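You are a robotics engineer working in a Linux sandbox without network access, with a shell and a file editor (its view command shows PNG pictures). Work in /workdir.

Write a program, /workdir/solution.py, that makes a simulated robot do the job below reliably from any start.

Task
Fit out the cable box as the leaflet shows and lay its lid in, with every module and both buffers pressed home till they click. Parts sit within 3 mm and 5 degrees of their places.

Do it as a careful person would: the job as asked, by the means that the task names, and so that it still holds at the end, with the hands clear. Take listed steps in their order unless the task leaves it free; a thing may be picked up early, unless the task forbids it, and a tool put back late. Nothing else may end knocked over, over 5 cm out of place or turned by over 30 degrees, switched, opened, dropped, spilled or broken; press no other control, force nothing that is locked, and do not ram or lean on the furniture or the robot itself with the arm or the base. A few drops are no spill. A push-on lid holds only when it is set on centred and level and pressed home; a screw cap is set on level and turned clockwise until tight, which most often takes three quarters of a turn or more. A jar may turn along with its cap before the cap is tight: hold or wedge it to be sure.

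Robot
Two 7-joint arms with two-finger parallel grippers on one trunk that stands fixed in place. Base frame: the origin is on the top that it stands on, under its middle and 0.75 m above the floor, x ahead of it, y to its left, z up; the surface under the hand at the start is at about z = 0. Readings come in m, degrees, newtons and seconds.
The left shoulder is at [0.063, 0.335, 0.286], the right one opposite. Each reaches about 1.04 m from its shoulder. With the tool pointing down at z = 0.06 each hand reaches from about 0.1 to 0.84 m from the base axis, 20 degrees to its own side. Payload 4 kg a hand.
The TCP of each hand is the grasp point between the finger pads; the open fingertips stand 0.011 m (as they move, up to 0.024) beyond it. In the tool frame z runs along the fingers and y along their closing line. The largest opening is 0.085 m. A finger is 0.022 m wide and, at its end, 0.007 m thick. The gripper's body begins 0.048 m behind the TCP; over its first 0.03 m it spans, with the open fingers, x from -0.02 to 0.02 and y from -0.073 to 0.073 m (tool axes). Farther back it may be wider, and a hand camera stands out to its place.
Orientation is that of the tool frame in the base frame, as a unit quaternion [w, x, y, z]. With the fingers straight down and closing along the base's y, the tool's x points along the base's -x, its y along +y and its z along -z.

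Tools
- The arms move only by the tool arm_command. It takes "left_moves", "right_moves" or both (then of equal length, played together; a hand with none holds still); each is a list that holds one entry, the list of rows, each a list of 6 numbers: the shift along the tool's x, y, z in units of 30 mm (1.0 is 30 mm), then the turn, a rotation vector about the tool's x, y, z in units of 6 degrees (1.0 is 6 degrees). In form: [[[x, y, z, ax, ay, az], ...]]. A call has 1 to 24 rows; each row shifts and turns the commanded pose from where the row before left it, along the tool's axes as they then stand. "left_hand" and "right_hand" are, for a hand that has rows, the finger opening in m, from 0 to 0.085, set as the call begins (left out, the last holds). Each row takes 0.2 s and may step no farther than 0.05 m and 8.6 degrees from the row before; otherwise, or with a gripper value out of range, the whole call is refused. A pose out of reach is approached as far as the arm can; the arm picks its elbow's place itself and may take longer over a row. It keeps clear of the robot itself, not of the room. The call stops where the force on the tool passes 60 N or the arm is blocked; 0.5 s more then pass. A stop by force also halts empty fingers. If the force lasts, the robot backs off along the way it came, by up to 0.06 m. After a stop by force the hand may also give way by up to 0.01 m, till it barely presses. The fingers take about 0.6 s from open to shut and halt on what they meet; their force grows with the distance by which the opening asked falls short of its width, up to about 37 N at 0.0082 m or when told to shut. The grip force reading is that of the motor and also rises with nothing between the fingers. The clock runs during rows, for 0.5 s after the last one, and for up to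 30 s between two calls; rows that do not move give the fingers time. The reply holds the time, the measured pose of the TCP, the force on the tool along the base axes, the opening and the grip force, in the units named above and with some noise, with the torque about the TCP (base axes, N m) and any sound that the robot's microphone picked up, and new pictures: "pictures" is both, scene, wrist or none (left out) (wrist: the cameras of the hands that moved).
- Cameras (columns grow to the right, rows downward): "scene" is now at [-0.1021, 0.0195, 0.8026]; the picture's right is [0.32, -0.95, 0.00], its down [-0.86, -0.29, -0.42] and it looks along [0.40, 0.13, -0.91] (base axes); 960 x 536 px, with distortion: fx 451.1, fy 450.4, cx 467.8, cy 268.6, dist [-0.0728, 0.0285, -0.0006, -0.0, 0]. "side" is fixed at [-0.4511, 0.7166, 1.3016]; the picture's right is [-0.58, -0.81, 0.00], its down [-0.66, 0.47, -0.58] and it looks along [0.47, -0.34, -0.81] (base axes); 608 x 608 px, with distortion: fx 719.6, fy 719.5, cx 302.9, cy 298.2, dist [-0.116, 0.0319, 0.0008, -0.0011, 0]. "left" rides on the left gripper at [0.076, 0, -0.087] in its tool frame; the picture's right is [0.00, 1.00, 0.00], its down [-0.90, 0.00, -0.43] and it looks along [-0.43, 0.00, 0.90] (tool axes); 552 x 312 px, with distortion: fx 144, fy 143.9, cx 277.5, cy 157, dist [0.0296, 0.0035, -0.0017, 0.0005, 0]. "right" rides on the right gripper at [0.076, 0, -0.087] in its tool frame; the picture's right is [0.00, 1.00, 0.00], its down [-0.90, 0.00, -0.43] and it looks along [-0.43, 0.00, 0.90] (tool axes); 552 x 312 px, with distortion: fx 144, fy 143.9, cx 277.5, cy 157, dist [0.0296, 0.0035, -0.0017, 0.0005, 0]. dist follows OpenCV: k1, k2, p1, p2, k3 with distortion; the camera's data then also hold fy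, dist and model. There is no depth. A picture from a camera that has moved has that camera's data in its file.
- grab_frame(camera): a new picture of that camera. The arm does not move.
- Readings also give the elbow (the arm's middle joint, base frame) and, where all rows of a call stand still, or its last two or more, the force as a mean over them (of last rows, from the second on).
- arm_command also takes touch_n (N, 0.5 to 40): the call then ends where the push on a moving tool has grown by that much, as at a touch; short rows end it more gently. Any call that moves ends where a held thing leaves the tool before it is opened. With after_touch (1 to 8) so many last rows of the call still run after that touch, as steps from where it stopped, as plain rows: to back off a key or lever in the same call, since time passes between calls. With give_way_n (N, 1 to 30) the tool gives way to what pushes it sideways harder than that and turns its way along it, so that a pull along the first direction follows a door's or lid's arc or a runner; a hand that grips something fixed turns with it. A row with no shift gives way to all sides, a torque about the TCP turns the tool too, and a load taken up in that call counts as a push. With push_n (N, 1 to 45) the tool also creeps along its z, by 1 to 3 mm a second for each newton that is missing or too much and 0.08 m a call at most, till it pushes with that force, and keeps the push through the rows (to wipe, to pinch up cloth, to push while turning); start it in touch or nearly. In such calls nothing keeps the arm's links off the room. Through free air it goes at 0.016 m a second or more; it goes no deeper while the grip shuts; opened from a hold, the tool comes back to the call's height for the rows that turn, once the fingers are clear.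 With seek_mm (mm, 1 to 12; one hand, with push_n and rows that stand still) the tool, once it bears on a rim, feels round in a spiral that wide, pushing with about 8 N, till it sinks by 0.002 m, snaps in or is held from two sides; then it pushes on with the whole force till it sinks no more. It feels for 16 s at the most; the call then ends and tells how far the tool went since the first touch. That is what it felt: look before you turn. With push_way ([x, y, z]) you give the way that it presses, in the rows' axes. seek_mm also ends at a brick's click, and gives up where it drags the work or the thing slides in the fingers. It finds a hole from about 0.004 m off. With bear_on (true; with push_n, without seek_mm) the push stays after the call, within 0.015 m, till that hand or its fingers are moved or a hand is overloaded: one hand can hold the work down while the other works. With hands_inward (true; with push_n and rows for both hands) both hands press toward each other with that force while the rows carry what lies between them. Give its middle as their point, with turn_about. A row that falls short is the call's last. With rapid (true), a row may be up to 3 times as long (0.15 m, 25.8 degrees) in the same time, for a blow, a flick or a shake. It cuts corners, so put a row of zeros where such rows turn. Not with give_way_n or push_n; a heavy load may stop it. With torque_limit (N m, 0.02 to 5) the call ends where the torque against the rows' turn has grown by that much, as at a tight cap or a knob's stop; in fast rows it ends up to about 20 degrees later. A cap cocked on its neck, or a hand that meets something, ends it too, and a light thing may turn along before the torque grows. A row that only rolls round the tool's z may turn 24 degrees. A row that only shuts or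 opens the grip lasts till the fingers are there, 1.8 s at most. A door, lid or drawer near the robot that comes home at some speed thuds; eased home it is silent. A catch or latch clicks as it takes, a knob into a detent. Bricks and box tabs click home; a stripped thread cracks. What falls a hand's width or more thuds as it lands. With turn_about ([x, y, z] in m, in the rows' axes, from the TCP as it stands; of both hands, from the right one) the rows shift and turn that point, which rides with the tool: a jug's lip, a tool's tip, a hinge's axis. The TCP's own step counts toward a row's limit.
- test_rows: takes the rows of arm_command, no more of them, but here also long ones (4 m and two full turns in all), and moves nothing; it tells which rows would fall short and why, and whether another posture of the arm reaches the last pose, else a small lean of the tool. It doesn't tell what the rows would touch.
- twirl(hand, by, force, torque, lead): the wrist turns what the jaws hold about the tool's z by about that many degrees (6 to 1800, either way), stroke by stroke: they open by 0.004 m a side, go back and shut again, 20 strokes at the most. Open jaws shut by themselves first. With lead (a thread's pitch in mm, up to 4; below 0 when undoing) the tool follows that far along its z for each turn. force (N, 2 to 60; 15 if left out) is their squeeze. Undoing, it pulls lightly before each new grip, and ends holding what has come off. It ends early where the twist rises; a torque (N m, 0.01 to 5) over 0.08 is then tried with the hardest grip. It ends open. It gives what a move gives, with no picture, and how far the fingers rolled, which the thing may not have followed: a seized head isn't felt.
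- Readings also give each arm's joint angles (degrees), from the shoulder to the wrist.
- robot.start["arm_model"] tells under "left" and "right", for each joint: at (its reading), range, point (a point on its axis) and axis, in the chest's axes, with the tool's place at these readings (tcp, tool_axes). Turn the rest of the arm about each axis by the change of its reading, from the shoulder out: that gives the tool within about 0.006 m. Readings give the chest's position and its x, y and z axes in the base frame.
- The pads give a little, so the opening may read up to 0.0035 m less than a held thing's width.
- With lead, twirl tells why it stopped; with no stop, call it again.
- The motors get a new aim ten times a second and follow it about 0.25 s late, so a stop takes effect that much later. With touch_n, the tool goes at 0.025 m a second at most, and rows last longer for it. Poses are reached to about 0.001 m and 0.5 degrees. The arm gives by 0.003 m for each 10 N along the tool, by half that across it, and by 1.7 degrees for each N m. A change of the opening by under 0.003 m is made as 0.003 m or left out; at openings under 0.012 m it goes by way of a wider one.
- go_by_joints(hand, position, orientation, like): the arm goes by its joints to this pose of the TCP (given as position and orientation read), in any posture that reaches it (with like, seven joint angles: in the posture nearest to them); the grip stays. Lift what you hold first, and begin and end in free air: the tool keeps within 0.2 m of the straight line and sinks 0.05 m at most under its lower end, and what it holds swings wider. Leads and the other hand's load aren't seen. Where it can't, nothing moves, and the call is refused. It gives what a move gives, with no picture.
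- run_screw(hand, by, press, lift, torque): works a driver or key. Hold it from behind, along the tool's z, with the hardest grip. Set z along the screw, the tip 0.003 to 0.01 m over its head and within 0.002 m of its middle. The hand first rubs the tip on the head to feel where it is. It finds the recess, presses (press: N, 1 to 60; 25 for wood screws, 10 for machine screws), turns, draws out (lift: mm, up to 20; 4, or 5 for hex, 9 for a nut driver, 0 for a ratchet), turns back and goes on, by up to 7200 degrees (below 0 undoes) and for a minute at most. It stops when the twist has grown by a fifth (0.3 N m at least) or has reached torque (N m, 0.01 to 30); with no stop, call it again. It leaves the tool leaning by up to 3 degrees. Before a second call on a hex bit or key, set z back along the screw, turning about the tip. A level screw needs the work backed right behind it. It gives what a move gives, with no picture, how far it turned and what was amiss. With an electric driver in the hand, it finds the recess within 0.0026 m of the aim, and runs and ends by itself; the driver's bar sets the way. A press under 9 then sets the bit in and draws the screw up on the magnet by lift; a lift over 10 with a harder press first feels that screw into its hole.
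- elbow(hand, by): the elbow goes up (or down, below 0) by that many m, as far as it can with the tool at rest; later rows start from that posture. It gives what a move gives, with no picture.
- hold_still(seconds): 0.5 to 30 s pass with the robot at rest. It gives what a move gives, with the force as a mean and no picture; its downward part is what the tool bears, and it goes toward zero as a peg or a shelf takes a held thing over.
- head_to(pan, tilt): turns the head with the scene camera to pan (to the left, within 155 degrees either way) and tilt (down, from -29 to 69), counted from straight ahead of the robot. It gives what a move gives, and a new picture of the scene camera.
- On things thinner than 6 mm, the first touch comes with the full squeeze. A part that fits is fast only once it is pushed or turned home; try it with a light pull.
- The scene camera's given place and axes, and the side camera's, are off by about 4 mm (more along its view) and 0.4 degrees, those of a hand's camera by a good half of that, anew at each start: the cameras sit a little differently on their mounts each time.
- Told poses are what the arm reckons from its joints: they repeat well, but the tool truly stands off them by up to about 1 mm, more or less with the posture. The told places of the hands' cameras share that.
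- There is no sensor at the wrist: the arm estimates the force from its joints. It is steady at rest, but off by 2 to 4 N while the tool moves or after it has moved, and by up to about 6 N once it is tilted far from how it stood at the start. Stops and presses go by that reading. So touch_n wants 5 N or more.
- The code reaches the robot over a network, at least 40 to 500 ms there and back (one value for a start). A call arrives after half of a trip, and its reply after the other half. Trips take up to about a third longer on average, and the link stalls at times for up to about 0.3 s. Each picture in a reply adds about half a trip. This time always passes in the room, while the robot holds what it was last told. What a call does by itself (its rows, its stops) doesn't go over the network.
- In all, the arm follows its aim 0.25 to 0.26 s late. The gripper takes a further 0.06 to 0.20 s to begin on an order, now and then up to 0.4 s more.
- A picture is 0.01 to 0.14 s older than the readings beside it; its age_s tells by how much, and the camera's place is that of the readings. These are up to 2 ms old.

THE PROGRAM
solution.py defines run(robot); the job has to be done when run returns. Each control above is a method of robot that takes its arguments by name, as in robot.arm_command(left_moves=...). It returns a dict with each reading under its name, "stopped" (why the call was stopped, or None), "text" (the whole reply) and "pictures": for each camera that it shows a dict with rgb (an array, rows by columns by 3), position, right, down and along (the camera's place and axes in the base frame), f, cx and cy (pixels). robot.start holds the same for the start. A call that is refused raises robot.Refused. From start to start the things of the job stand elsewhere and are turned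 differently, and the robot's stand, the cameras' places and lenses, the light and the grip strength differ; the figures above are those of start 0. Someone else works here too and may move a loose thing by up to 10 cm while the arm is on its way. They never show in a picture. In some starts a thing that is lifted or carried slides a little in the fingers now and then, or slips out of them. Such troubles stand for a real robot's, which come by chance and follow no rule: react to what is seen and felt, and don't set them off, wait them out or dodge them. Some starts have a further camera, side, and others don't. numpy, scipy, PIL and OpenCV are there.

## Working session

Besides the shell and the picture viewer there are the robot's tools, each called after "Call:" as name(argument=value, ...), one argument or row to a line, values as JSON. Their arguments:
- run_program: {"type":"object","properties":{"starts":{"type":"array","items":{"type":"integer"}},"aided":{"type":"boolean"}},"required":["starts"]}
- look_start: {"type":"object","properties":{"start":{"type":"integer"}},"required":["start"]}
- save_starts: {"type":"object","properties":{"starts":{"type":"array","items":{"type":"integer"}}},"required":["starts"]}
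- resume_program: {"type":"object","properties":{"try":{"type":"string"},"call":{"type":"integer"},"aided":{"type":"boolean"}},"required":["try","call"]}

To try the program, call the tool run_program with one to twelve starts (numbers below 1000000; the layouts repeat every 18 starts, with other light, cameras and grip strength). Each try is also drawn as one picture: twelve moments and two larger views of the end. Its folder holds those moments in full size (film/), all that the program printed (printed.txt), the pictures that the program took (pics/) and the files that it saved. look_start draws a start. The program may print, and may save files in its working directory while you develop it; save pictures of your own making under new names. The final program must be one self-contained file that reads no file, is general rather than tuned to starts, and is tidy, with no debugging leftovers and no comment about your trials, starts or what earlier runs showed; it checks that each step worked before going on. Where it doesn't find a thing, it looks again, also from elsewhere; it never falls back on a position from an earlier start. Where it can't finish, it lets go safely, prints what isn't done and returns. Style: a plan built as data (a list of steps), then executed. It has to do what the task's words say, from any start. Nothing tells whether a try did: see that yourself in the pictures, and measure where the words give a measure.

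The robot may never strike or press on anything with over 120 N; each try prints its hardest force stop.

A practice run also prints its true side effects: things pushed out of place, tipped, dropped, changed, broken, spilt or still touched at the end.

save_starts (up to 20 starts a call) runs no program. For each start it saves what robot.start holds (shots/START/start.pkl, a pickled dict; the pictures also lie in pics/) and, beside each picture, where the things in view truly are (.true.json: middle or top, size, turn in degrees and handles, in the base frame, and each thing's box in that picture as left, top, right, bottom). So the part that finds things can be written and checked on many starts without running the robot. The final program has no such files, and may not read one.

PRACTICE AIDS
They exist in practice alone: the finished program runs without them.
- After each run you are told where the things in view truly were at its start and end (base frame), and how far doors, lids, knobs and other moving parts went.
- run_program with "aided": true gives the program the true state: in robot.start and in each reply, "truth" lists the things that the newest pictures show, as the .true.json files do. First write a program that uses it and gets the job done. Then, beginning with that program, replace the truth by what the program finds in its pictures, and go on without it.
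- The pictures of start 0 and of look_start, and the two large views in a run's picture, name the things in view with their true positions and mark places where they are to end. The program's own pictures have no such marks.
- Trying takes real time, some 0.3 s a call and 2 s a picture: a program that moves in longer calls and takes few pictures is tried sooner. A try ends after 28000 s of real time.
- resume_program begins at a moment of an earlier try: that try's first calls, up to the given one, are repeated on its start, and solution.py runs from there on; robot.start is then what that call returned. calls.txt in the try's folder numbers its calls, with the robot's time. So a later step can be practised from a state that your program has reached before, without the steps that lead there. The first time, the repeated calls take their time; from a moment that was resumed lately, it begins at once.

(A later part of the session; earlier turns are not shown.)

```bash
cd /workdir && cat src/64_scout.py src/62_search.py
```

```text
# ---------------------------------------------------------------- keeping track of things

SURE, LIKELY = 0.46, 0.38
BORNE_OUT = 0.4


class Scout:
    """Finds the things and keeps their places up to date."""

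    def __init__(self, body):
        self.body, self.bench, self.views = body, body.bench, []

    def take_stock(self):
        body, bench = self.body, self.bench
        self.find_table()
        self.views = body.overview()
        self.views += survey(body, self.views)
        for thing in bench.things:
            if thing.kind is BOX:
                guess = Evidence(bench, self.views, body.blinds()).large(BOX, play((10, 10, 10), (0, 0, 10)))
                self.note(thing, guess)
            else:
                self.find(thing, self.views)
            if not thing.kind.colour:
                self.calibrate(3 * MM)

    def find_table(self):
        """Find the leaflet, which tells where the wall and the table's edges are, and park the arms."""
        body, bench = self.body, self.bench
        views = body.views(body.reading)
        bench.leaflet = find_leaflet(views)
        for arm, angle in itertools.product(body.arms, (90, -90, -90, 90)):
            if bench.leaflet is None:
                arm.glide(arm.tool @ turn(z=angle))
                views.append(arm.look())
                bench.leaflet = find_leaflet(views)
        if bench.leaflet is None:
            raise Trouble("the leaflet is not to be seen")
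        for arm in sorted(body.arms, key=lambda arm: abs(arm.tool[1, 3])):
            arm.park()

    def calibrate(self, lift=0.0):
        """Fit the cameras' mounts and all things together; with lift also the table's height."""
        bench, things = self.bench, self.bench.known()
        guesses = [Guess(thing.shape, thing.place, LEVEL, self.body.blinds([thing])) for thing in things]
        for view in self.views:
            if view.camera not in HANDS:
                bench.mounts[view.camera] = bench.mounts[view.camera] @ aimed(view, guesses)
        for thing, guess in zip(things, adjust(guesses, self.views, WIDE, bench.mounts, lift)):
            thing.place = guess.place
        bench.height = bench.the(BOX).place[2, 3]
        board = raised(bench.leaflet, bench.height - bench.leaflet[2, 3]) @ LEAFLET_BOARD
        sheet = fit(LEAFLET_SHEET, board, self.views, LEVEL, bench.solids(), (8, 8) + WIDE)
        if sheet.support > BORNE_OUT:
            bench.leaflet = sheet.place @ inverse(LEAFLET_BOARD)

    def find(self, thing, views, last=None):
        """Search views for a thing that lies on the table, or on whatever is under its last place. Tells whether it did."""
        bench, kind = self.bench, thing.kind
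        evidence, guesses = Evidence(bench, views, self.body.blinds(bench.company(thing))), []
        if not kind.colour:
            guesses.append(evidence.large(kind, LEVEL, thing.place[2, 3] - bench.height if thing.fitted else 0.0))
            if self.note(thing, guesses[0], guesses[0].support > (0.35 if last is None else 0.7)):
                return True
        for spot in evidence.spots(kind)[:24] if kind.colour else ():
            guesses += evidence.resting(kind, spot)
            if kind is not BUFFER and guesses and guesses[-1].score > SURE + 0.04:
                return self.note(thing, guesses[-1])
        if last is not None and not thing.fitted:
            guesses += evidence.fallen(kind, last, 40 * MM)
        return any(self.examine(thing, rough.place, SURE) for rough in sorted(guesses, key=lambda guess: -guess.score)[:4])

    def locate(self, thing, doubted=False):
        """Look closely at a thing. Where it is not, search for it, nearby at first and then all over the table.
        If its place on the table is doubted, search all over at once."""
        body, bench, last = self.body, self.bench, thing.place
        doubted = doubted and not bench.aloft(thing.shape, last)
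        if thing.found and not doubted and self.examine(thing, last, LIKELY):
            return
        below = np.append(thing.middle[:2], bench.height + 0.05)
        for around in (None if doubted else below, None, None):
            bench.lose(thing)
            views = close_views(body, below, 0.06, body.blinds(), 3) + survey(body, around=around) + body.overview()
            if bench.host.found:
                self.refit(bench.host, views)
            if self.find(thing, views, last) and self.examine(thing, thing.place, LIKELY):
                return
        raise Trouble(f"the {thing.kind.name} is not to be found")

    def examine(self, thing, place, enough):
        """Look closely at a place where a thing may be. Tells whether it is there or just beside."""
        bench, kind, shape, middle = self.bench, thing.kind, thing.shape, carry(place, thing.shape.middle)
        views = close_views(self.body, middle, shape.radius, self.body.blinds(bench.company(thing)))
        aloft = bench.aloft(shape, place) and not thing.fitted
        if aloft:
            self.refit(bench.host, views)
        evidence = Evidence(bench, views, self.body.blinds(bench.company(thing)))
        if not evidence.views:
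            return False
        guesses = [evidence.hunt(kind, [place] * 24, freedom, evidence.views, 3 * MM) for freedom in (LEVEL, FREE)[:1 + aloft]]
        if aloft and (guesses[0].score < LIKELY or not thing.found):
            guesses += evidence.fallen(kind, place, 6 * MM)
        elif not aloft and kind.colour and (guesses[0].score < SURE + 0.1 or kind is BUFFER):
            guesses += evidence.resting(kind, middle)
        guess = max(guesses, key=lambda guess: guess.score - 0.05 * (guess.play is FREE))
        if kind.twin is not None:
            guess.place = max(guess.place, guess.place @ kind.twin, key=lambda place: evidence.marked(kind, place))
        return self.note(thing, guess, guess.score > enough)

    def refit(self, thing, views):
        """Note a level thing's place as these views show it. Gives False where they show that it is not there."""
        blinds = self.body.blinds([thing])
        evidence = Evidence(self.bench, views, blinds)
        if evidence.faint(thing.kind, thing.place):
            views = evidence.nearest(thing.middle, 2)
            if not views:
                return True
            guess = evidence.hunt(BUFFER, [thing.place] * 24, LEVEL, views, 1.5 * MM)
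            if apart(guess.place, thing.place) < 4.5 * MM:
                guess.place = partway(thing.place, guess.place, 0.5)
            return self.note(thing, guess, guess.score > LIKELY)
        guess = max((fit(thing.shape, thing.place, views, freedom, blinds, reaches)
                     for freedom, reaches in ((STEADY, FINE), (LEVEL, WIDE))),
                    key=lambda guess: guess.support + 0.03 * (guess.play is STEADY))
        return guess.shown < 15 or self.note(thing, guess, guess.support > BORNE_OUT)

    def study_hold(self, arm, views, swivel):
        """Note how the held thing sits in the fingers, which may have let it slide down and swivel by so much."""
        shape, blinds = arm.held.shape, self.body.blinds(self.bench.company(arm.held))
        hold, lean, along = inverse(arm.grasp.tool), 0.15 if arm.held.kind.colour else 2, 2 if arm.held.kind is LID else 0.3
        firm = fit(shape, arm.tool @ hold, views, play((along, 0.7, 0.2), (lean, lean, 0.5), arm.tool), blinds, WIDE[3:])
        sliding = play((0.2, 0.2, 4), (0, 0, 0)) + play((0, 0, 0), (lean, lean + swivel, 0.5), arm.tool)
        slid = max((fit(shape, raised(arm.tool @ turn(y=angle) @ hold, -drop * MM), views, sliding, blinds, WIDE[3:])
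                    for drop in (3, 6, 9, 12) for angle in {-swivel, 0, swivel}), key=lambda guess: guess.support)
        guess = slid if slid.support > firm.support + 0.08 else firm
        if self.note(arm.held, guess, guess.support > 0.3):
            arm.hold = inverse(arm.tool) @ guess.place

    def note(self, thing, guess, good=True):
        if good:
            self.bench.move(thing, guess.place)
        return good
# ---------------------------------------------------------------- finding things in views

OVERLAP = 8 * MM
# In different lights: how bright a buffer's side is against the table, and how much brighter its top.
BUFFER_LIGHTS = ((0.85, 0.35), (0.7, 0.2), (0.7, 0.08))


def tinted(colour, tints):
    """From 0 to 1, how well tints, the logarithms of colours over the table's, go with a colour's name."""
    red, green, blue = np.moveaxis(tints, -1, 0)
    if colour == "red":
        return ramp(red - green, 0.35, 0.6)
    if colour == "blue":
        return ramp(blue - red, 0.35, 0.6)
    if colour == "wood":
        return ramp(red - blue, 0.2, 0.35) * ramp(red - green, 0.55, 0.4)
    plain = ramp(np.abs(red - blue), 0.45, 0.3)
    return plain * ramp(green, *{"black": (-0.4, -0.85), "pale": (-1.6, -1.2), "white": (-0.95, -0.6)}[colour])


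def standing_out(values, reach):
    """By how much each cell of a map exceeds its surroundings, where it is not part of a line or a border."""
    sides = [ndimage.shift(values, spoke[:2] * reach, order=0, mode="nearest") for spoke in spokes(24)]
    return values - np.minimum(sides[:12], sides[12:]).max(0)


def buffer_shades(axes, points, sight):
    """How bright a buffer and its shadow look past points round its middle, in each light and for each of its axes."""
    axes = axes[:, None].astype("f")
    offsets = points.astype("f") + axes * 9 * MM
    rise, along = axes @ sight.astype("f") + 1e-6, np.einsum("nij,nij->ni", offsets, axes)
    across, run = offsets - along[..., None] * axes, sight.astype("f") - rise[..., None] * axes
    pace = (run ** 2).sum(2) + 1e-6
    passing = -np.einsum("nij,nij->ni", across, run) / pace
    miss = np.einsum("nij,nij->ni", across, across) - passing ** 2 * pace
    offsets -= axes * 12 * MM
    ground = offsets - sight.astype("f") * (offsets[..., 2:] + 6 * MM) / np.float32(sight[2])
    shadows = 1 - 0.4 * np.minimum((7.5 * MM) ** 2 / np.einsum("nij,nij->ni", ground, ground), 1)
    nearest, shades = np.full(shadows.shape, np.inf, "f"), shadows
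    for (radius, (low, high)), light in zip(BUFFER_DRUMS, (0.95, 1)):
        chord = np.sqrt(np.maximum((radius * MM) ** 2 - miss, 0) / pace)
        middle, span = ((low + high) / 2 * MM - along) / rise, (high - low) / 2 * MM / np.abs(rise)
        enter = np.maximum(passing - chord, middle - span)
        hit = enter < np.minimum(np.minimum(passing + chord, middle + span), nearest)
        upward = np.where(enter > middle - span, (across[..., 2] + enter * run[..., 2]) / (radius * MM),
                          -np.sign(rise) * axes[..., 2])
        shades = np.where(hit, [light * (side + gain * np.clip(upward, -1, 1)) for side, gain in BUFFER_LIGHTS], shades)
        nearest = np.where(hit, enter, nearest)
    return np.log(shades)


def strewn(shape, place, scatter, blinds, table):
    """Random poses in which a shape that drops from about a place first meets something other than the table."""
    random, count, middle = np.random.default_rng(0), int(scatter / MM * 1500), carry(place, shape.middle)
    seeds = np.tile(place, (count, 1, 1))
    if len(shape.rests) > 1:
        seeds[:, :3, :3] = spins((0, 0, 1), random.uniform(0, 2 * np.pi, count)) @ random.choice(shape.rests, count)[:, :3, :3]
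    tumbles = random.normal(0, 0.25, (count, 3)) * random.choice((0.1, 1), (count, 1))
    seeds[:, :3, :3] = Rotation.from_rotvec(tumbles).as_matrix() @ seeds[:, :3, :3]
    seeds[:, :3, 3] = random.normal(middle, scatter * random.choice((0.2, 1, 1), (count, 1))) - seeds[:, :3, :3] @ shape.middle
    chart, sky = Chart(pose(middle), (-0.3, 0.3), (-0.3, 0.3), 2 * MM), middle + (0, 0, 99)
    relief = sky[2] - (sky[2] - table) * np.minimum(blinds.reach(sky, chart.points(table) - sky), 1)
    points = shape.sketch[0][:80, 0].astype("f") @ seeds[:, :3, :3].transpose(0, 2, 1).astype("f") + seeds[:, None, :3, 3].astype("f")
    columns, rows = np.clip((points[..., :2] - middle[:2] + 0.3) / chart.cell + 0.5, 0, len(relief) - 1).astype(int).T
    lifts = (relief[rows, columns].T - points[..., 2]).max(1)
    lifts -= random.uniform(0, 0.6 * min(shape.radius, 0.03), count) * random.choice((0, 0, 1), count)
    seeds[:, 2, 3] += lifts
    return seeds[(lifts + points[..., 2].min(1) > table + 1.5 * MM) & (seeds[:, 2, 3] < table + 0.12)]


class Evidence:
    """Views, with what is known to stand in them, against which many poses of a part are scored at once."""

    def __init__(self, bench, views, blinds):
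        self.bench, self.blinds, self.depths, self.tints = bench, blinds, {}, {}
        table = bench.chart(0.015, 0.03).points(bench.height)
        for view in views:
            self.depths[view] = np.minimum(view.robot_depths, view.depths(blinds) + 2 * MM)
            bare = table[view.sees(table, self.depths[view])]
            if len(bare) > 5:
                shades = view.shades()
                self.tints[view] = shades - np.percentile(sample(shades, view.pixels(bare)), 60, axis=0).astype("f")
        self.views = list(self.tints)

    def nearest(self, point, count):
        """The views that show a point most finely."""
        points = point + CORNERS * 8 * MM
        shares = {view: view.sees(points, self.depths[view]).mean() for view in self.views}
        return sorted((view for view in self.views if shares[view] >= 0.5),
                      key=lambda view: view.grain(point) / shares[view])[:count]

    def laid(self, chart, height, read):
        """The mean over the views of what `read` makes of their tints, laid on a chart at a height over the table."""
        points, total, weight = chart.points(self.bench.height + height), 0, 0.3
        for view in self.views:
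            pixels = view.pixels(points)
            seen = view.sees(points, self.depths[view], pixels)
            if seen.any():
                share = seen * np.minimum(2.5 * MM / view.grain(points), 1) ** 2
                total, weight = total + share * read(sample(self.tints[view], pixels), seen), weight + share
        return total / weight + np.zeros(points.shape[:2])

    def faint(self, kind, place):
        """Whether this is a buffer on the pale table, where its edges hardly show."""
        return kind is BUFFER and abs(kind.shape.solids.bottoms(place) - self.bench.height) < MM

    def likeness(self, places, view):
        """How well a view agrees with the shades of a buffer on the table, in each of many poses."""
        def detail(patches):
            return (patches - ndimage.gaussian_filter(patches, 2, axes=(1, 2))).reshape(len(patches), -1)

        middles = places[:, :3, 3] + places[:, :3, :3] @ BUFFER.shape.middle
        middles, rows = np.unique(middles.round(5), axis=0, return_inverse=True)
        axes, columns = np.unique(places[:, :3, 2].round(3), axis=0, return_inverse=True)
        sight, steps = unit(middles.mean(0) - view.eye), np.arange(-14, 15) * MM
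        side = unit(np.cross(sight, view.place[:3, 1]))
        patch = steps[:, None, None] * side + steps[:, None] * np.cross(sight, side)
        points, whole = middles[:, None, None] + patch, np.exp(-(np.hypot(steps[:, None], steps) / (13 * MM)) ** 4)
        pixels = view.pixels(points)
        windows = (whole * view.sees(points, self.depths[view] + 4 * MM, pixels)).reshape(len(middles), -1)
        seen = sample(self.tints[view], pixels, cv2.INTER_CUBIC).mean(3)
        seen = unit(windows * detail(np.maximum(seen, np.median(seen) - 0.6)))
        drawn = buffer_shades(axes, patch.reshape(-1, 3), sight).reshape(-1, *whole.shape)
        drawn = detail(ndimage.gaussian_filter(drawn, view.grain(middles[0]) / MM, axes=(1, 2))).T
        matches = (seen * windows) @ drawn / np.sqrt(windows ** 2 @ drawn ** 2 + 1e-9)
        matches = matches.reshape(len(middles), -1, len(axes)).max(1)
        return matches[rows, columns] * ramp(windows.sum(1) / whole.sum(), 0, 0.7)[rows]

    def scores(self, kind, places, views, tolerance):
        """From 0 to 1, how well the views bear out each pose, by edges within a tolerance and by colour."""
        if self.faint(kind, places[0]):
            return np.maximum(np.mean([self.likeness(places, view) for view in views], 0), 0) ** 1.5
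        edges, sights, showing = kind.shape.sketch
        usable = np.flatnonzero(showing.mean(0) > 0.02)[:36 if tolerance > 3 * MM else 180]
        axes, origins = places[:, :3, :3].transpose(0, 2, 1), places[:, None, :3, 3]
        points, ways = edges[usable, 0] @ axes + origins, edges[usable, 1] @ axes * MM
        skin = (0.75 * edges[:20, 0] + 0.25 * kind.shape.middle) @ axes + origins
        total = 0
        for view in views:
            grain = view.grain(origins[0, 0])
            blur = max(tolerance / grain - 0.5, 0.1)
            field = cv2.GaussianBlur(view.ridges, (0, 0), blur) * np.float32(np.hypot(1, blur))
            eyes = ((view.eye - origins) @ places[:, :3, :3])[:, 0] - kind.shape.middle
            pixels = view.pixels(points)
            along = as_complex(view.pixels(points + ways) - pixels)
            lengths = np.abs(along) * showing[(eyes @ sights.T).argmax(1)][:, usable]
            shown = lengths * view.sees(points, self.depths[view] + 4 * MM, pixels)
            match = (as_complex(sample(field, pixels)) * along.conj() / (along + 1e-6)).real
            score = (shown * np.clip(match, -0.3, 1)).sum(1) / (0.7 * shown.sum(1) + 0.3 * lengths.sum(1) + 1e-6)
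            if kind.colour:
                pixels = view.pixels(skin)
                seen = view.sees(skin, self.depths[view], pixels)
                agreeing = (seen * tinted(kind.colour, sample(self.tints[view], pixels))).sum(1) / (seen.sum(1) + 0.5)
                score = score * (0.2 + 0.8 * agreeing ** 2)
            total = total + score
        return total / len(views)

    def marked(self, kind, place):
        """How well the views show the marks that tell a part's pose from its twin."""
        if kind is GROMMET:
            points, total = carry(place, kind.marks), 0
            for view in self.views:
                hidden = kind.shape.solids.hide(within(place, view.eye), kind.marks) | ~view.sees(points, self.depths[view])
                pale, dark = sample(self.tints[view], view.pixels(points)).mean(2).T
                total += np.clip(pale - dark - 0.1, -0.2, 0.2) @ ~hidden.any(1)
            return total
        sightings = [Sighting(shape, place, view, self.blinds) for view in self.views
                     for shape in (kind.shape, Shape(kind.shape.solids, kind.marks))]
        measures = [sighting.measure(place, 2) for sighting in sightings if len(sighting.edges) > 3]
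        return sum(np.mean(clear * np.exp(-(misses / 0.7) ** 2)) for _, _, misses, _, clear in measures)

    def hunt(self, kind, seeds, freedom, views, tolerance):
        """Narrow many rough poses down to the one that fits best."""
        random = np.random.default_rng(0)
        shape, places = kind.shape, np.array(seeds)
        free = np.abs(freedom).sum(1) > 0
        while True:
            scores = self.scores(kind, places, views, tolerance)
            places = places[np.argsort(-scores)[:8 * free.sum()]]
            if tolerance < min(MM, shape.radius / 30):
                break
            tolerance *= 0.65 if free.sum() < 6 else 0.8
            copies = np.repeat(places, 4 * free.sum(), 0)
            changes = random.normal(size=(len(copies), 6)) * free * tolerance
            middles = copies[:, :3, :3] @ shape.middle + copies[:, :3, 3] + changes[:, :3]
            copies[:, :3, :3] = Rotation.from_rotvec(changes[:, 3:] / shape.radius).as_matrix() @ copies[:, :3, :3]
            copies[:, :3, 3] = middles - copies[:, :3, :3] @ shape.middle
            places = np.concatenate([places, copies])
        guess = (Guess(shape, places[0], freedom, self.blinds, scores.max()) if self.faint(kind, places[0])
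                 else fit(shape, places[0], views, freedom, self.blinds, FINE))
        cores = carry(guess.place, shape.solids.balls[shape.solids.balls[:, 3] > 0, :3])
        overlap = -self.blinds.gaps(carry(guess.place, shape.edges[:, 0])).min()
        if overlap < min(OVERLAP, shape.radius / 3) and np.mean(self.blinds.gaps(cores) < 0) < 0.45:
            guess.score = np.sqrt(max(self.scores(kind, guess.place[None], views, MM)[0], 0) * guess.support)
        return guess

    def resting(self, kind, spot):
        """The best pose, if any view shows the spot, of a small part that lies about there on whichever face."""
        views = self.nearest(spot, 3)
        if not views:
            return []
        step, reach = kind.shape.radius / 4.5, 6 if kind is BUFFER else 2
        seeds = np.array([pose((spot[0] + x * step, spot[1] + y * step, self.bench.height)) @ turn(z=yaw)
                          for x, y in itertools.product(range(-reach, reach + 1), repeat=2) for yaw in range(0, 360, 15)])
        guesses = [self.hunt(kind, seeds @ rest, LEVEL, views, 0.6 * step) for rest in kind.shape.rests]
        return [max(guesses, key=lambda guess: guess.score)]

    def fallen(self, kind, place, scatter):
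        """The best poses, each at another spot, of a part that has dropped from about a place onto other things."""
        shape, middle = kind.shape, carry(place, kind.shape.middle)
        seeds = strewn(shape, place, scatter, self.blinds, self.bench.height)
        views = self.nearest(np.append(middle[:2], self.bench.height + 0.06), 4)
        if not views or not len(seeds):
            return []
        tolerance, guesses = np.clip(shape.radius / 8, 3.1 * MM, 9 * MM), []
        scores = np.concatenate([self.scores(kind, some, views, tolerance) for some in np.array_split(seeds, 1 + len(seeds) // 5000)])
        middles = seeds[:, :3, :3] @ shape.middle + seeds[:, :3, 3]
        while len(guesses) < 5 and scores.max() > 0:
            near = np.linalg.norm(middles - middles[scores.argmax()], axis=1) < 3.5 * tolerance
            guesses.append(self.hunt(kind, seeds[near], FREE, views, tolerance))
            scores[near] = 0
        return guesses

    def spots(self, kind):
        """Places on the table where a small part of this kind may lie, the likeliest first."""
        def cue(tints, seen):
            grey = tints.mean(2)
            if kind.colour == "pale":
                return ramp(np.maximum(ndimage.white_tophat(grey, 7), ndimage.black_tophat(grey, 7)), 0.03, 0.2)
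            if kind.colour == "white":
                return ramp(ndimage.morphological_gradient(grey, 5), 0.08, 0.35)
            return tinted(kind.colour, tints)

        chart, size = self.bench.chart(3 * MM, 0.01), kind.shape.radius / (3 * MM)
        height = carry(kind.shape.rests[0], kind.shape.middle)[2] * 1.3
        points = chart.points(self.bench.height + height)
        cues = self.laid(chart, height, cue) * (self.blinds.gaps(points - (0, 0, height / 2)) > height / 2 + 2 * MM)
        blobs = standing_out(cv2.GaussianBlur(cues, (0, 0), size / 4), 1.2 * size + 3)
        peaks = (blobs == ndimage.maximum_filter(blobs, int(2 * size) + 3)) & (blobs > 0.08)
        return points[peaks][np.argsort(-blobs[peaks])]

    def large(self, kind, freedom, height=0.0):
        """The best level pose of the box, the frame or the lid at a height over the table."""
        chart, edges = self.bench.chart(4 * MM), kind.shape.edges
        edges = edges[(np.abs(edges[:, 1, 2]) < 0.5) & kind.shape.showing(np.array([0, 0, 9]), edges)]
        levels = np.round(edges[:, 0, 2] / 0.02)
        layers, vacant = [], self.blinds.gaps(chart.points(self.bench.height + 10 * MM)) > 7.5 * MM
        for level in np.unique(levels):
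            points, ways, _ = edges[levels == level].transpose(1, 0, 2)
            field = self.laid(chart, height + points[:, 2].mean(), lambda tints, seen: as_complex(ridges(tints, seen)))
            layers.append((ndimage.gaussian_filter(field * vacant, 0.7), points, as_complex(ways) ** 2))
        found = [raised(place, self.bench.height + height) for place in chart.sweep(layers, 2, 3)]
        reverse = next(place for place in found if place[:3, 0] @ found[0][:3, 0] < -0.98)
        guesses = []
        for place in (found[0], found[0] @ turn(z=180), reverse):
            points = carry(place, edges[:, 0])
            views = sorted(self.views, key=lambda view: -view.sees(points).mean() / view.grain(place[:3, 3]))
            guesses.append(self.hunt(kind, [place] * 40, freedom, views[:5], 6 * MM))
        return max(guesses, key=lambda guess: guess.support)
```

```bash
cd /workdir && cat src/52_bench.py src/55_arm.py src/70_grasps.py
```

```text
# ---------------------------------------------------------------- what is known of the table

TABLE_X, TABLE_Y = (-0.6, 0.6), (-0.7, 0.1)


@dataclass(eq=False)
class Thing:
    kind: Kind
    place: np.ndarray = field(default_factory=pose)
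    found: bool = False
    fitted: bool = False

    @property
    def shape(self):
        return self.kind.shape

    @property
    def middle(self):
        return carry(self.place, self.shape.middle)


class Bench:
    """The table and the things on it. The table's extent is counted from the leaflet."""

    def __init__(self, kinds):
        self.things = [Thing(kind, fitted=kind is BOX) for kind in kinds]
        self.leaflet = None
        self.height = 0.0
        self.mounts = defaultdict(pose)

    @property
    def floor(self):
        """How low the arms may go: a thing that is not found may stand anywhere."""
        return self.height + 2.5 * max((thing.shape.middle[2] for thing in self.things if not thing.found), default=0)

    @property
    def host(self):
        """The box or, once it is on, the frame."""
        return self.the(FRAME if self.the(FRAME).fitted else BOX)

    def the(self, kind):
        return next(thing for thing in self.things if thing.kind is kind)

    def loose(self, kind, place):
        """The part of a kind, not yet fitted, that lies nearest to a place."""
        return min((thing for thing in self.things if thing.kind is kind and not thing.fitted),
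                   key=lambda thing: (not thing.found, apart(thing.place, place)))

    @contextmanager
    def supposing(self):
        """Let things be moved in thought alone."""
        states = [(thing.place, thing.found, thing.fitted) for thing in self.things]
        yield
        for thing, state in zip(self.things, states):
            thing.place, thing.found, thing.fitted = state

    def aloft(self, shape, place):
        """Whether a shape in this pose lies on something other than just the table."""
        flat = any(place[2, :3] @ (rest @ like)[2, :3] > 0.99 for rest in shape.rests for like in shape.likes)
        return not flat or shape.solids.bottoms(place) > self.height + 2 * MM

    def known(self, but=()):
        return [thing for thing in self.things if thing.found and thing not in but]

    def company(self, thing):
        """A thing and all that moves with it."""
        return [other for other in self.things if other is thing or (other.fitted and thing.fitted)]

    def solids(self, but=()):
        return joined(thing.shape.solids.moved(thing.place) for thing in self.known(but))

    def furniture(self):
        """The leaflet, the wall, and the rest of the room past either end of the table."""
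        return Solids() if self.leaflet is None else (LEAFLET_SOLIDS + WALL + FENCES).moved(self.leaflet)

    def peril(self, points):
        """How bad it would be to drop a thing from these points: from high up, or near the table's edge."""
        x, y, _ = np.moveaxis(within(self.leaflet, points), -1, 0)
        border = np.min([x - TABLE_X[0], TABLE_X[1] - x, y - TABLE_Y[0]], 0)
        return 8 * ramp(border, 0.12, 0) + 2 * ramp(points[..., 2] - self.height, 0.14, 0.35)

    def chart(self, cell, border=0.0):
        return Chart(self.leaflet, np.add(TABLE_X, (border, -border)), np.add(TABLE_Y, (border, -border)), cell)

    def move(self, thing, place):
        change = place @ inverse(thing.place)
        for other in self.company(thing):
            other.place, other.found = place if other is thing else change @ other.place, True

    def lose(self, thing):
        for other in self.company(thing):
            other.found = False

    def level(self, height):
        """Note the table's height; all things go up or down with it."""
        for thing in self.known():
            thing.place = raised(thing.place, height - self.height)
        self.height = height
# ---------------------------------------------------------------- the robot

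WIDE_OPEN = 0.085
STILL = [0.0] * 6
TOUCH, FORCE_STOP = 6, 60


class Refusal(Trouble):
    """The robot has refused a call, and nothing has moved."""


class Body:
    """The link to the robot, its newest readings and its cameras."""

    def __init__(self, robot, bench):
        self.robot, self.bench, self.reading, self.clicks = robot, bench, robot.start, 0
        chest = pose(robot.start["chest position"], np.transpose(robot.start["chest axes"]))
        self.arms = [Arm(name, Chain(robot.start["arm_model"][name], chest), self) for name in HANDS]
        self.fixed_cameras = [camera for camera in robot.start["pictures"] if camera not in HANDS]

    def call(self, control, **arguments):
        try:
            reply = getattr(self.robot, control)(**arguments)
        except self.robot.Refused as refusal:
            raise Refusal(f"the robot refused {control}: {refusal}") from None
        if "left_position" in reply:
            self.reading = reply
        sounds = " ".join(line for line in reply["text"].splitlines() if line.startswith("heard"))
        self.clicks += ("snap" in sounds or "click" in sounds) - ("pop" in sounds)
        return reply

    def stand(self):
        return MAST + joined(foot_solids(arm.chain) for arm in self.arms)

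    def blinds(self, but=()):
        """What stands on the table and may hide things."""
        return self.stand() + LEAFLET_SOLIDS.moved(self.bench.leaflet) + self.bench.solids(but)

    def free_arms(self):
        """The arms that may move: while one holds a thing, only that one."""
        return [arm for arm in self.arms if not arm.other.held]

    def views(self, reply):
        robot = self.stand() + joined(arm.solids() for arm in self.arms)
        return [View(camera, picture, self.bench.mounts, robot) for camera, picture in reply["pictures"].items()]

    def overview(self):
        """New views of the cameras that stand in the room."""
        return [view for camera in self.fixed_cameras for view in self.views(self.call("grab_frame", camera=camera))]


class Arm:
    """One arm with its gripper. While it works, the other stands upright and out of the way."""

    def __init__(self, name, chain, body):
        self.name, self.chain, self.body = name, chain, body
        self.held = self.hold = self.grasp = None
        self.failures = []

    def read(self, name):
        return np.array(self.body.reading[f"{self.name}_{name}"])

    @property
    def tool(self):
        return pose(self.read("position"), Rotation.from_quat(np.roll(self.read("orientation"), -1)).as_matrix())

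    @property
    def opening(self):
        return float(np.clip(self.read("grip_width"), 0, WIDE_OPEN))

    @property
    def other(self):
        return next(arm for arm in self.body.arms if arm is not self)

    @property
    def parked(self):
        return self.tool[2, 3] > 1.1

    def solids(self):
        return link_solids(self.chain, self.read("joint angles")) + hand_solids(self.opening).moved(self.tool)

    def clearance(self, without=None, other=None):
        """The room as this arm finds it without a thing, and with the other arm parked unless its solids are given."""
        bench, idle = self.body.bench, self.other
        other = other or link_solids(idle.chain, idle.read("joint angles") if idle.parked else idle.parking())
        moving = without or self.held
        room = (self.body.stand() + other + bench.furniture() + bench.solids(bench.company(moving) if moving else ()))
        load = self.held.shape.solids.moved(self.hold) if self.held else Solids()
        return Clearance(self.chain, room, bench.floor, hand_solids(self.opening) + load)

    def misgivings(self, tool):
        """A cost for each time that work has failed in about this pose."""
        return sum(1.5 for failure in self.failures if apart(failure, tool) < 0.02
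                   and np.trace(failure[:3, :3].T @ tool[:3, :3]) > 2.85)

    def parking(self):
        """The nearest upright posture that is well clear of the wall."""
        now, bench = self.read("joint angles"), self.body.bench
        postures = np.array([folded(swing, fold, np.clip(now[6], -90, 90))
                             for fold in UPRIGHT_FOLDS for swing in range(-150, 151, 15)])
        gaps = Clearance(self.chain, MAST + bench.furniture(), bench.floor, hand_solids(WIDE_OPEN)).of_arm(postures)
        return postures[np.argmin(np.abs(postures[:, 0] - now[0]) + 3 * postures[:, 1] - 30 * gaps / MM)]

    def command(self, control, **arguments):
        reply = self.body.call(control, **arguments)
        if self.held:
            self.body.bench.move(self.held, self.tool @ self.hold)
            narrowed = self.grasp.width - self.opening > min(6 * MM, 0.6 * self.grasp.squeeze)
            if narrowed or "left the tool" in (reply["stopped"] or ""):
                name, self.held.found, self.held = self.held.kind.name, False, None
                raise Trouble(f"the {name} slipped out of the fingers")
        return reply

    def rows(self, rows, opening=None, **options):
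        if opening is not None:
            options[f"{self.name}_hand"] = float(np.clip(opening, 0, WIDE_OPEN))
        return self.command("arm_command", **{f"{self.name}_moves": [rows]}, **options)

    def rows_by(self, goals, step):
        """The rows that lead straight from pose to pose."""
        tools = [self.tool]
        for goal in goals:
            tools += between(tools[-1], goal, step, 6)
        return [np.append(within(last, new[:3, 3]) / (30 * MM), twist(last, new) / 6).tolist()
                for last, new in zip(tools, tools[1:])]

    def reaches(self, goals):
        reply = self.body.call("test_rows", **{f"{self.name}_moves": [self.rows_by(goals, 20 * MM)[:24]]})
        return "fall short" not in reply["text"]

    def glide(self, goal, step=12 * MM, **options):
        """Move the tool straight to a pose, in rows of at most this step. Tells whether it was stopped."""
        rows = self.rows_by([goal], step)
        return any(self.rows(rows[first:first + 24], **options)["stopped"] for first in range(0, len(rows), 24))

    def feel(self, goal, step=1.5 * MM):
        """Glide towards a pose till the tool meets something. Tells whether it did, as two stops in one place show."""
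        stop = None
        while self.glide(goal, step, touch_n=TOUCH):
            if stop is not None and apart(stop, self.tool) < 0.8 * MM:
                return True
            stop = self.tool
        return False

    def press(self, force):
        """Press straight down till the force is reached; the robot then eases off by itself."""
        limit = {"touch_n": force} if force < FORCE_STOP else {}
        self.glide(raised(self.tool, -force * 1.15 * MM), force * 0.05 * MM, **limit)

    def seek(self):
        """Feel round for the opening that the held thing is to sink into."""
        self.rows([STILL] * 2, push_n=10, seek_mm=4, push_way=(-self.tool[2, :3]).tolist())

    def spread(self, opening):
        self.rows([STILL], opening)

    def ready_fingers(self, opening):
        """Set the empty fingers to an opening, away from everything if they might meet something here."""
        before, clearance = self.opening, self.clearance()
        clearance.hand = joined(hand_solids(width) for width in np.linspace(before, opening, 7))
        if abs(opening - before) > MM and clearance.of_hand(self.tool) < MARGIN / 2:
            self.park()
        self.spread(opening)
        if self.opening > 1.1 * opening + 1.5 * MM:
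            self.spread(before)
            raise Trouble(f"something is between the {self.name} fingers")

    def release(self, opening):
        self.held = None
        self.spread(opening)

    def look(self):
        return self.body.views(self.rows([STILL], pictures="wrist"))[0]

    def park(self):
        if not self.parked:
            self.follow(self.parking())

    def travel(self, posture):
        self.other.park()
        self.follow(posture)

    def follow(self, goal):
        """Go to a posture by a route that is clear of everything known."""
        care = {"peril": self.body.bench.peril, "strays": 2} if self.held else {}
        route = self.clearance(other=self.other.solids()).route(self.read("joint angles"), goal, **care)
        for start, end in zip(route, route[1:]):
            self.hop(start, end)

    def hop(self, start, end):
        """Move the joints evenly, in pieces that the robot accepts and along which the tool keeps near a line."""
        tools = self.chain.forward(np.linspace(start, end, 9))[0]
        path, orientation = tools[:, :3, 3], np.roll(Rotation.from_matrix(tools[-1, :3, :3]).as_quat(), 1)
        sag = min(path[0, 2], path[-1, 2]) - path[:, 2].min()
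        if np.linalg.norm(path - np.linspace(path[0], path[-1], 9), axis=1).max() < 0.16 and sag < 0.03:
            with suppress(Refusal):
                reply = self.command("go_by_joints", hand=self.name, position=path[-1].tolist(),
                                     orientation=orientation.tolist(), like=end.tolist())
                if reply["stopped"]:
                    raise Trouble(f"the {self.name} arm was stopped on its way: {reply['stopped']}")
                return
        if np.abs(end - start).max() > 8:
            self.hop(start, (start + end) / 2)
            self.hop((start + end) / 2, end)
        elif self.glide(tools[-1]):
            raise Trouble(f"the {self.name} arm was stopped on its way")
# ---------------------------------------------------------------- choosing grasps

LEAD = 60 * MM
MOUTH = 6 * MM
STEEPEST = 63


@dataclass(eq=False)
class Approach:
    """How an arm comes to a part at a place: from its hover along the lead to the mouth, and from there straight down."""
    arm: Arm
    grasp: Grasp
    like: np.ndarray
    stroke: np.ndarray
    opening: float
    posture: np.ndarray
    cost: float

    def poses(self, place):
        """The tool at the hover, at the mouth and on the part, for a part that lies about as planned."""
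        tool = place @ self.like @ self.grasp.tool
        return [pose(stop[:3, 3] - self.stroke[-1, :3, 3]) @ tool for stop in self.stroke[::2]]


def approaches(arms, thing, place, grasps, entry=0.0, laden=True, likes=None):
    """The best approach for each arm and grasp that can get at a thing in a place, and take it along if laden."""
    options = [(grasp, like, place @ like @ grasp.tool) for grasp in grasps for like in likes or thing.shape.likes]
    options = [option for option in options if -option[2][2, 2] > np.cos(np.radians(STEEPEST))]
    found = []
    for width in {grasp.width for grasp, _, _ in options}:
        shut = hand_solids(width)
        clear = [(grasp, like, tool) for grasp, like, tool in options
                 if grasp.width == width and shut.bottoms(tool) > arms[0].body.bench.height + 0.3 * MM]
        found += [approach for arm in arms if clear for approach in weighed(arm, thing, place, clear, entry, laden)]
    return {(approach.arm, approach.grasp): approach for approach in sorted(found, key=lambda approach: -approach.cost)}


def weighed(arm, thing, place, options, entry, laden):
    """The approaches that an arm can make for grasps of one width, with their costs."""
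    picks, strokes = [], []
    for grasp, like, tool in options:
        mouth = raised(tool, entry + MOUTH)
        for way in [np.array([0, 0, 1])] + [-tool[:3, 2]] * bool(tool[2, 2] > -0.9):
            picks.append((grasp, like))
            strokes.append([pose(way * LEAD) @ mouth, pose(way * LEAD / 2) @ mouth, mouth, raised(tool, entry / 2), tool])
    strokes, clearance = np.array(strokes), arm.clearance(without=thing)
    postures, costs = clearance.postures(strokes[:, ::2])
    costs += 4 * (1 + strokes[:, -1, 2, 2]) + [0.5 * grasp.cost + arm.misgivings(stroke[-1])
                                                for (grasp, _), stroke in zip(picks, strokes)]
    usable = np.flatnonzero(np.isfinite(costs))
    if laden:
        lifted = np.tile(place, (len(usable), 2, 1, 1))
        lifted[..., :3, 3] += strokes[usable, :2, :3, 3] - strokes[usable, -1:, :3, 3]
        tight = min(3 * MM, thing.shape.solids.gaps_to(clearance.room, place) - MM)
        usable = usable[(thing.shape.solids.gaps_to(clearance.room, lifted) > (2 * MM, tight)).all(1)]
    room = clearance.room + thing.shape.solids.moved(place)
    for rank, spare in enumerate(picks[0][0].spares):
        opening = picks[0][0].width + spare * MM
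        gaps = hand_solids(opening).gaps_to(room, strokes[usable], 8 * MM).min(1)
        for index, gap in zip(usable, gaps):
            if gap > 1.2 * MM:
                yield Approach(arm, *picks[index], strokes[index], opening, postures[index],
                               costs[index] + 0.1 * rank + 1.5 * ramp(gap, 7 * MM, MM) ** 2)
        usable = usable[(gaps < 5 * MM) & (gaps > -6 * MM)]


def free_spots(body, thing):
    """Points of the table with room round them; those that both arms reach well come first."""
    bench = body.bench
    points = bench.chart(0.02, 0.1).points(bench.height).reshape(-1, 3)
    room = body.blinds(bench.company(thing)).gaps(points + (0, 0, 15 * MM)) - thing.shape.radius
    strain = np.max([np.abs(np.linalg.norm((points - arm.chain.shoulder)[:, :2], axis=1) - 0.47) for arm in body.arms], 0)
    spots = []
    far = np.linalg.norm(points - bench.the(BOX).middle, axis=1)
    for index in np.argsort(np.maximum(strain, 0.19) - np.minimum(room, 0.08) + 0.15 * far):
        if room[index] > 25 * MM and all(np.linalg.norm(points[index] - spot) > 0.09 for spot in spots):
            spots.append(points[index])
    return spots


def stopovers(thing, spot):
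    """Poses in which a part can be laid down at a spot, to be taken up again in another way.
    A buffer that is tipped over is let go a little higher, since the fingers then reach below it."""
    rests = thing.shape.rests
    righted = abs(thing.place[2, 2] - rests[0][2, 2]) < 0.3
    spot = spot + (0, 0, 9 * MM * (thing.kind is BUFFER and not righted))
    return [pose(spot) @ turn(z=yaw) @ rest for rest in (rests[:1] if righted else rests[:-1])
            for yaw in range(0, 180 if rest[2, 2] > 0.9 and len(thing.shape.likes) > 1 else 360, 45)]


def best_pair(takes, gives):
    """The cheapest two approaches, one of each kind, that share arm and grasp, with their cost."""
    return min(((takes[key].cost + gives[key].cost + 2, takes[key], gives[key]) for key in takes if key in gives),
               key=lambda entry: entry[0], default=(np.inf, None, None))


def next_move(body, thing, seat, entry):
    """The first leg of the best way, if any, to bring a thing to its seat: how to take it, how to give it and where."""
    def ways(place, height=0.0):
        return approaches(body.arms, thing, place, thing.shape.grasps, height)

    places = [thing.place, seat]
    stands = [ways(thing.place, entry * (apart(thing.place, seat) < entry + MOUTH)), ways(seat, entry)]
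    if not stands[1]:
        raise Trouble(f"no hand can get at the seat of the {thing.kind.name}")
    for tried, spot in enumerate(free_spots(body, thing)[:14] + [None]):
        costs = np.array([[best_pair(takes, gives)[0] for gives in stands] for takes in stands])
        if thing.kind.colour and body.bench.aloft(thing.shape, thing.place):
            costs[0, 1] = costs[1, 0] = np.inf
        lengths, onward = dijkstra(costs, indices=1, return_predecessors=True)
        if spot is None or not stands[0] or lengths[0] < 5.5 + 1.5 * tried:
            break
        places += stopovers(thing, spot)
        stands += [ways(place) for place in places[len(stands):]]
    if np.isinf(lengths[0]):
        return None, None, None
    return *best_pair(stands[0], stands[onward[0]])[1:], places[onward[0]]


@cache
def tiptoes():
    """Poses of the shut hand, leaning this way and that, in which its lowest point is at the origin."""
    balls, tools = hand_solids(0).balls, []
    for aside, ahead, roll in itertools.product(range(-45, 46, 15), range(-45, 46, 15), range(0, 360, 90)):
        tool = turn(x=aside) @ turn(y=ahead) @ DOWN @ turn(z=roll)
        points = carry(tool, balls[:, :3]) - balls[:, 3:] * (0, 0, 1)
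        tools.append(pose(-points[points[:, 2] < points[:, 2].min() + 0.1 * MM].mean(0)) @ tool)
    return np.array([tool for tool in tools if np.linalg.norm(tool[:3, 3]) < 30 * MM])


def nudges(thing, way):
    """Poses of the shut hand, in a thing's frame, from which it can shove the thing along a way or drag it by its top."""
    points = carry(thing.place, thing.shape.corners) - thing.middle
    rear, low, high = (points @ way).min(), points[:, 2].min(), points[:, 2].max()
    spots = [(rear - behind * MM, aside * MM, low + 2 * MM) for behind in (5, 10, 17) for aside in (0, 5, -5)]
    if thing.kind is not BUFFER:
        spots.append((0, 0, high + 3 * MM))
    frame = inverse(thing.place) @ pose(thing.middle) @ turn(z=heading(way))
    return np.vstack([frame @ pose(spot) @ tiptoes() for spot in spots])


def way_out(body, thing):
    """How to come at a thing that no hand can take, and where to nudge it so that one can."""
    room = body.blinds([thing])
    tight = min(thing.shape.solids.gaps_to(room, thing.place), 4 * MM) - 2 * MM
    for far, way in itertools.product((20, 45, 90, 160), sorted(spokes(36), key=lambda way: -abs(way @ thing.place[:3, 2]))):
        places = np.array([pose(way * length * MM) @ thing.place for length in np.linspace(0, far, 2 + far // 15)])
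        if (thing.shape.solids.gaps_to(room, places).min() < tight or body.bench.peril(places[-1, :3, 3]) > 5
                or not approaches(body.arms, thing, places[-1], thing.shape.grasps)):
            continue
        tools = nudges(thing, way)
        grasps = [Grasp(tool, 0, 0, (0,)) for tool in tools[hand_solids(0).gaps_to(room, places[:, None] @ tools, 2 * MM).min(0) > MM]]
        cost, take, _ = best_pair(*(approaches(body.arms, thing, place, grasps, laden=False, likes=[pose()])
                                    for place in (thing.place, places[-1])))
        if np.isfinite(cost):
            return take, places[-1]
    raise Trouble(f"no hand can get at the {thing.kind.name}")


def awkward(body, steps, place, among):
    """Those among the steps whose seats no hand gets at well with the box in a place."""
    bench, found = body.bench, []
    with bench.supposing():
        bench.move(bench.the(BOX), place)
        for step in steps:
            part, seat = bench.loose(step.kind, place @ step.seat), place @ step.seat
            if step in among and all(way.cost > 3.2 for way in
                                     approaches(body.arms, part, seat, part.shape.grasps, step.entry).values()):
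                found.append(step)
            part.place, part.found, part.fitted = seat, True, True
    return found


def box_shift(body, steps, origin):
    """How to take the box and where near its origin to shift it, if the hands then get at the seats better."""
    bench, box = body.bench, body.bench.the(BOX)
    start, room = box.place, body.blinds(bench.company(box))

    def ways(place):
        return approaches(body.arms, box, place, box.shape.grasps, 30 * MM, laden=False)

    def round_about(place, among):
        return [step for spoke in spokes(4) for step in awkward(body, steps, place @ pose(spoke * 4 * MM), among)]

    worst = round_about(start, steps)
    places = np.array([origin @ pose(spoke * length) @ turn(z=yaw)
                       for yaw in (0, 12, -12, 24, -24) for length in (0.025, 0.04) for spoke in spokes(12)])
    clear = [bench.peril(carry(place, box.shape.corners)).max() < 8 and box.shape.solids.gaps_to(room, place) > 12 * MM
             and box.shape.solids.gaps_to(room, np.array(between(start, place, 10 * MM, 6))).min() > 2 * MM for place in places]
    fair = itertools.islice((place for place in places[clear] if worst and not awkward(body, steps, place, worst)), 8)
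    for count, place in sorted(((len(round_about(place, worst)), place) for place in fair), key=lambda entry: entry[0]):
        cost, take, _ = best_pair(ways(start), ways(place))
        if count < len(worst) and np.isfinite(cost) and not awkward(body, steps, place, steps):
            return take, place
    return None, None
```

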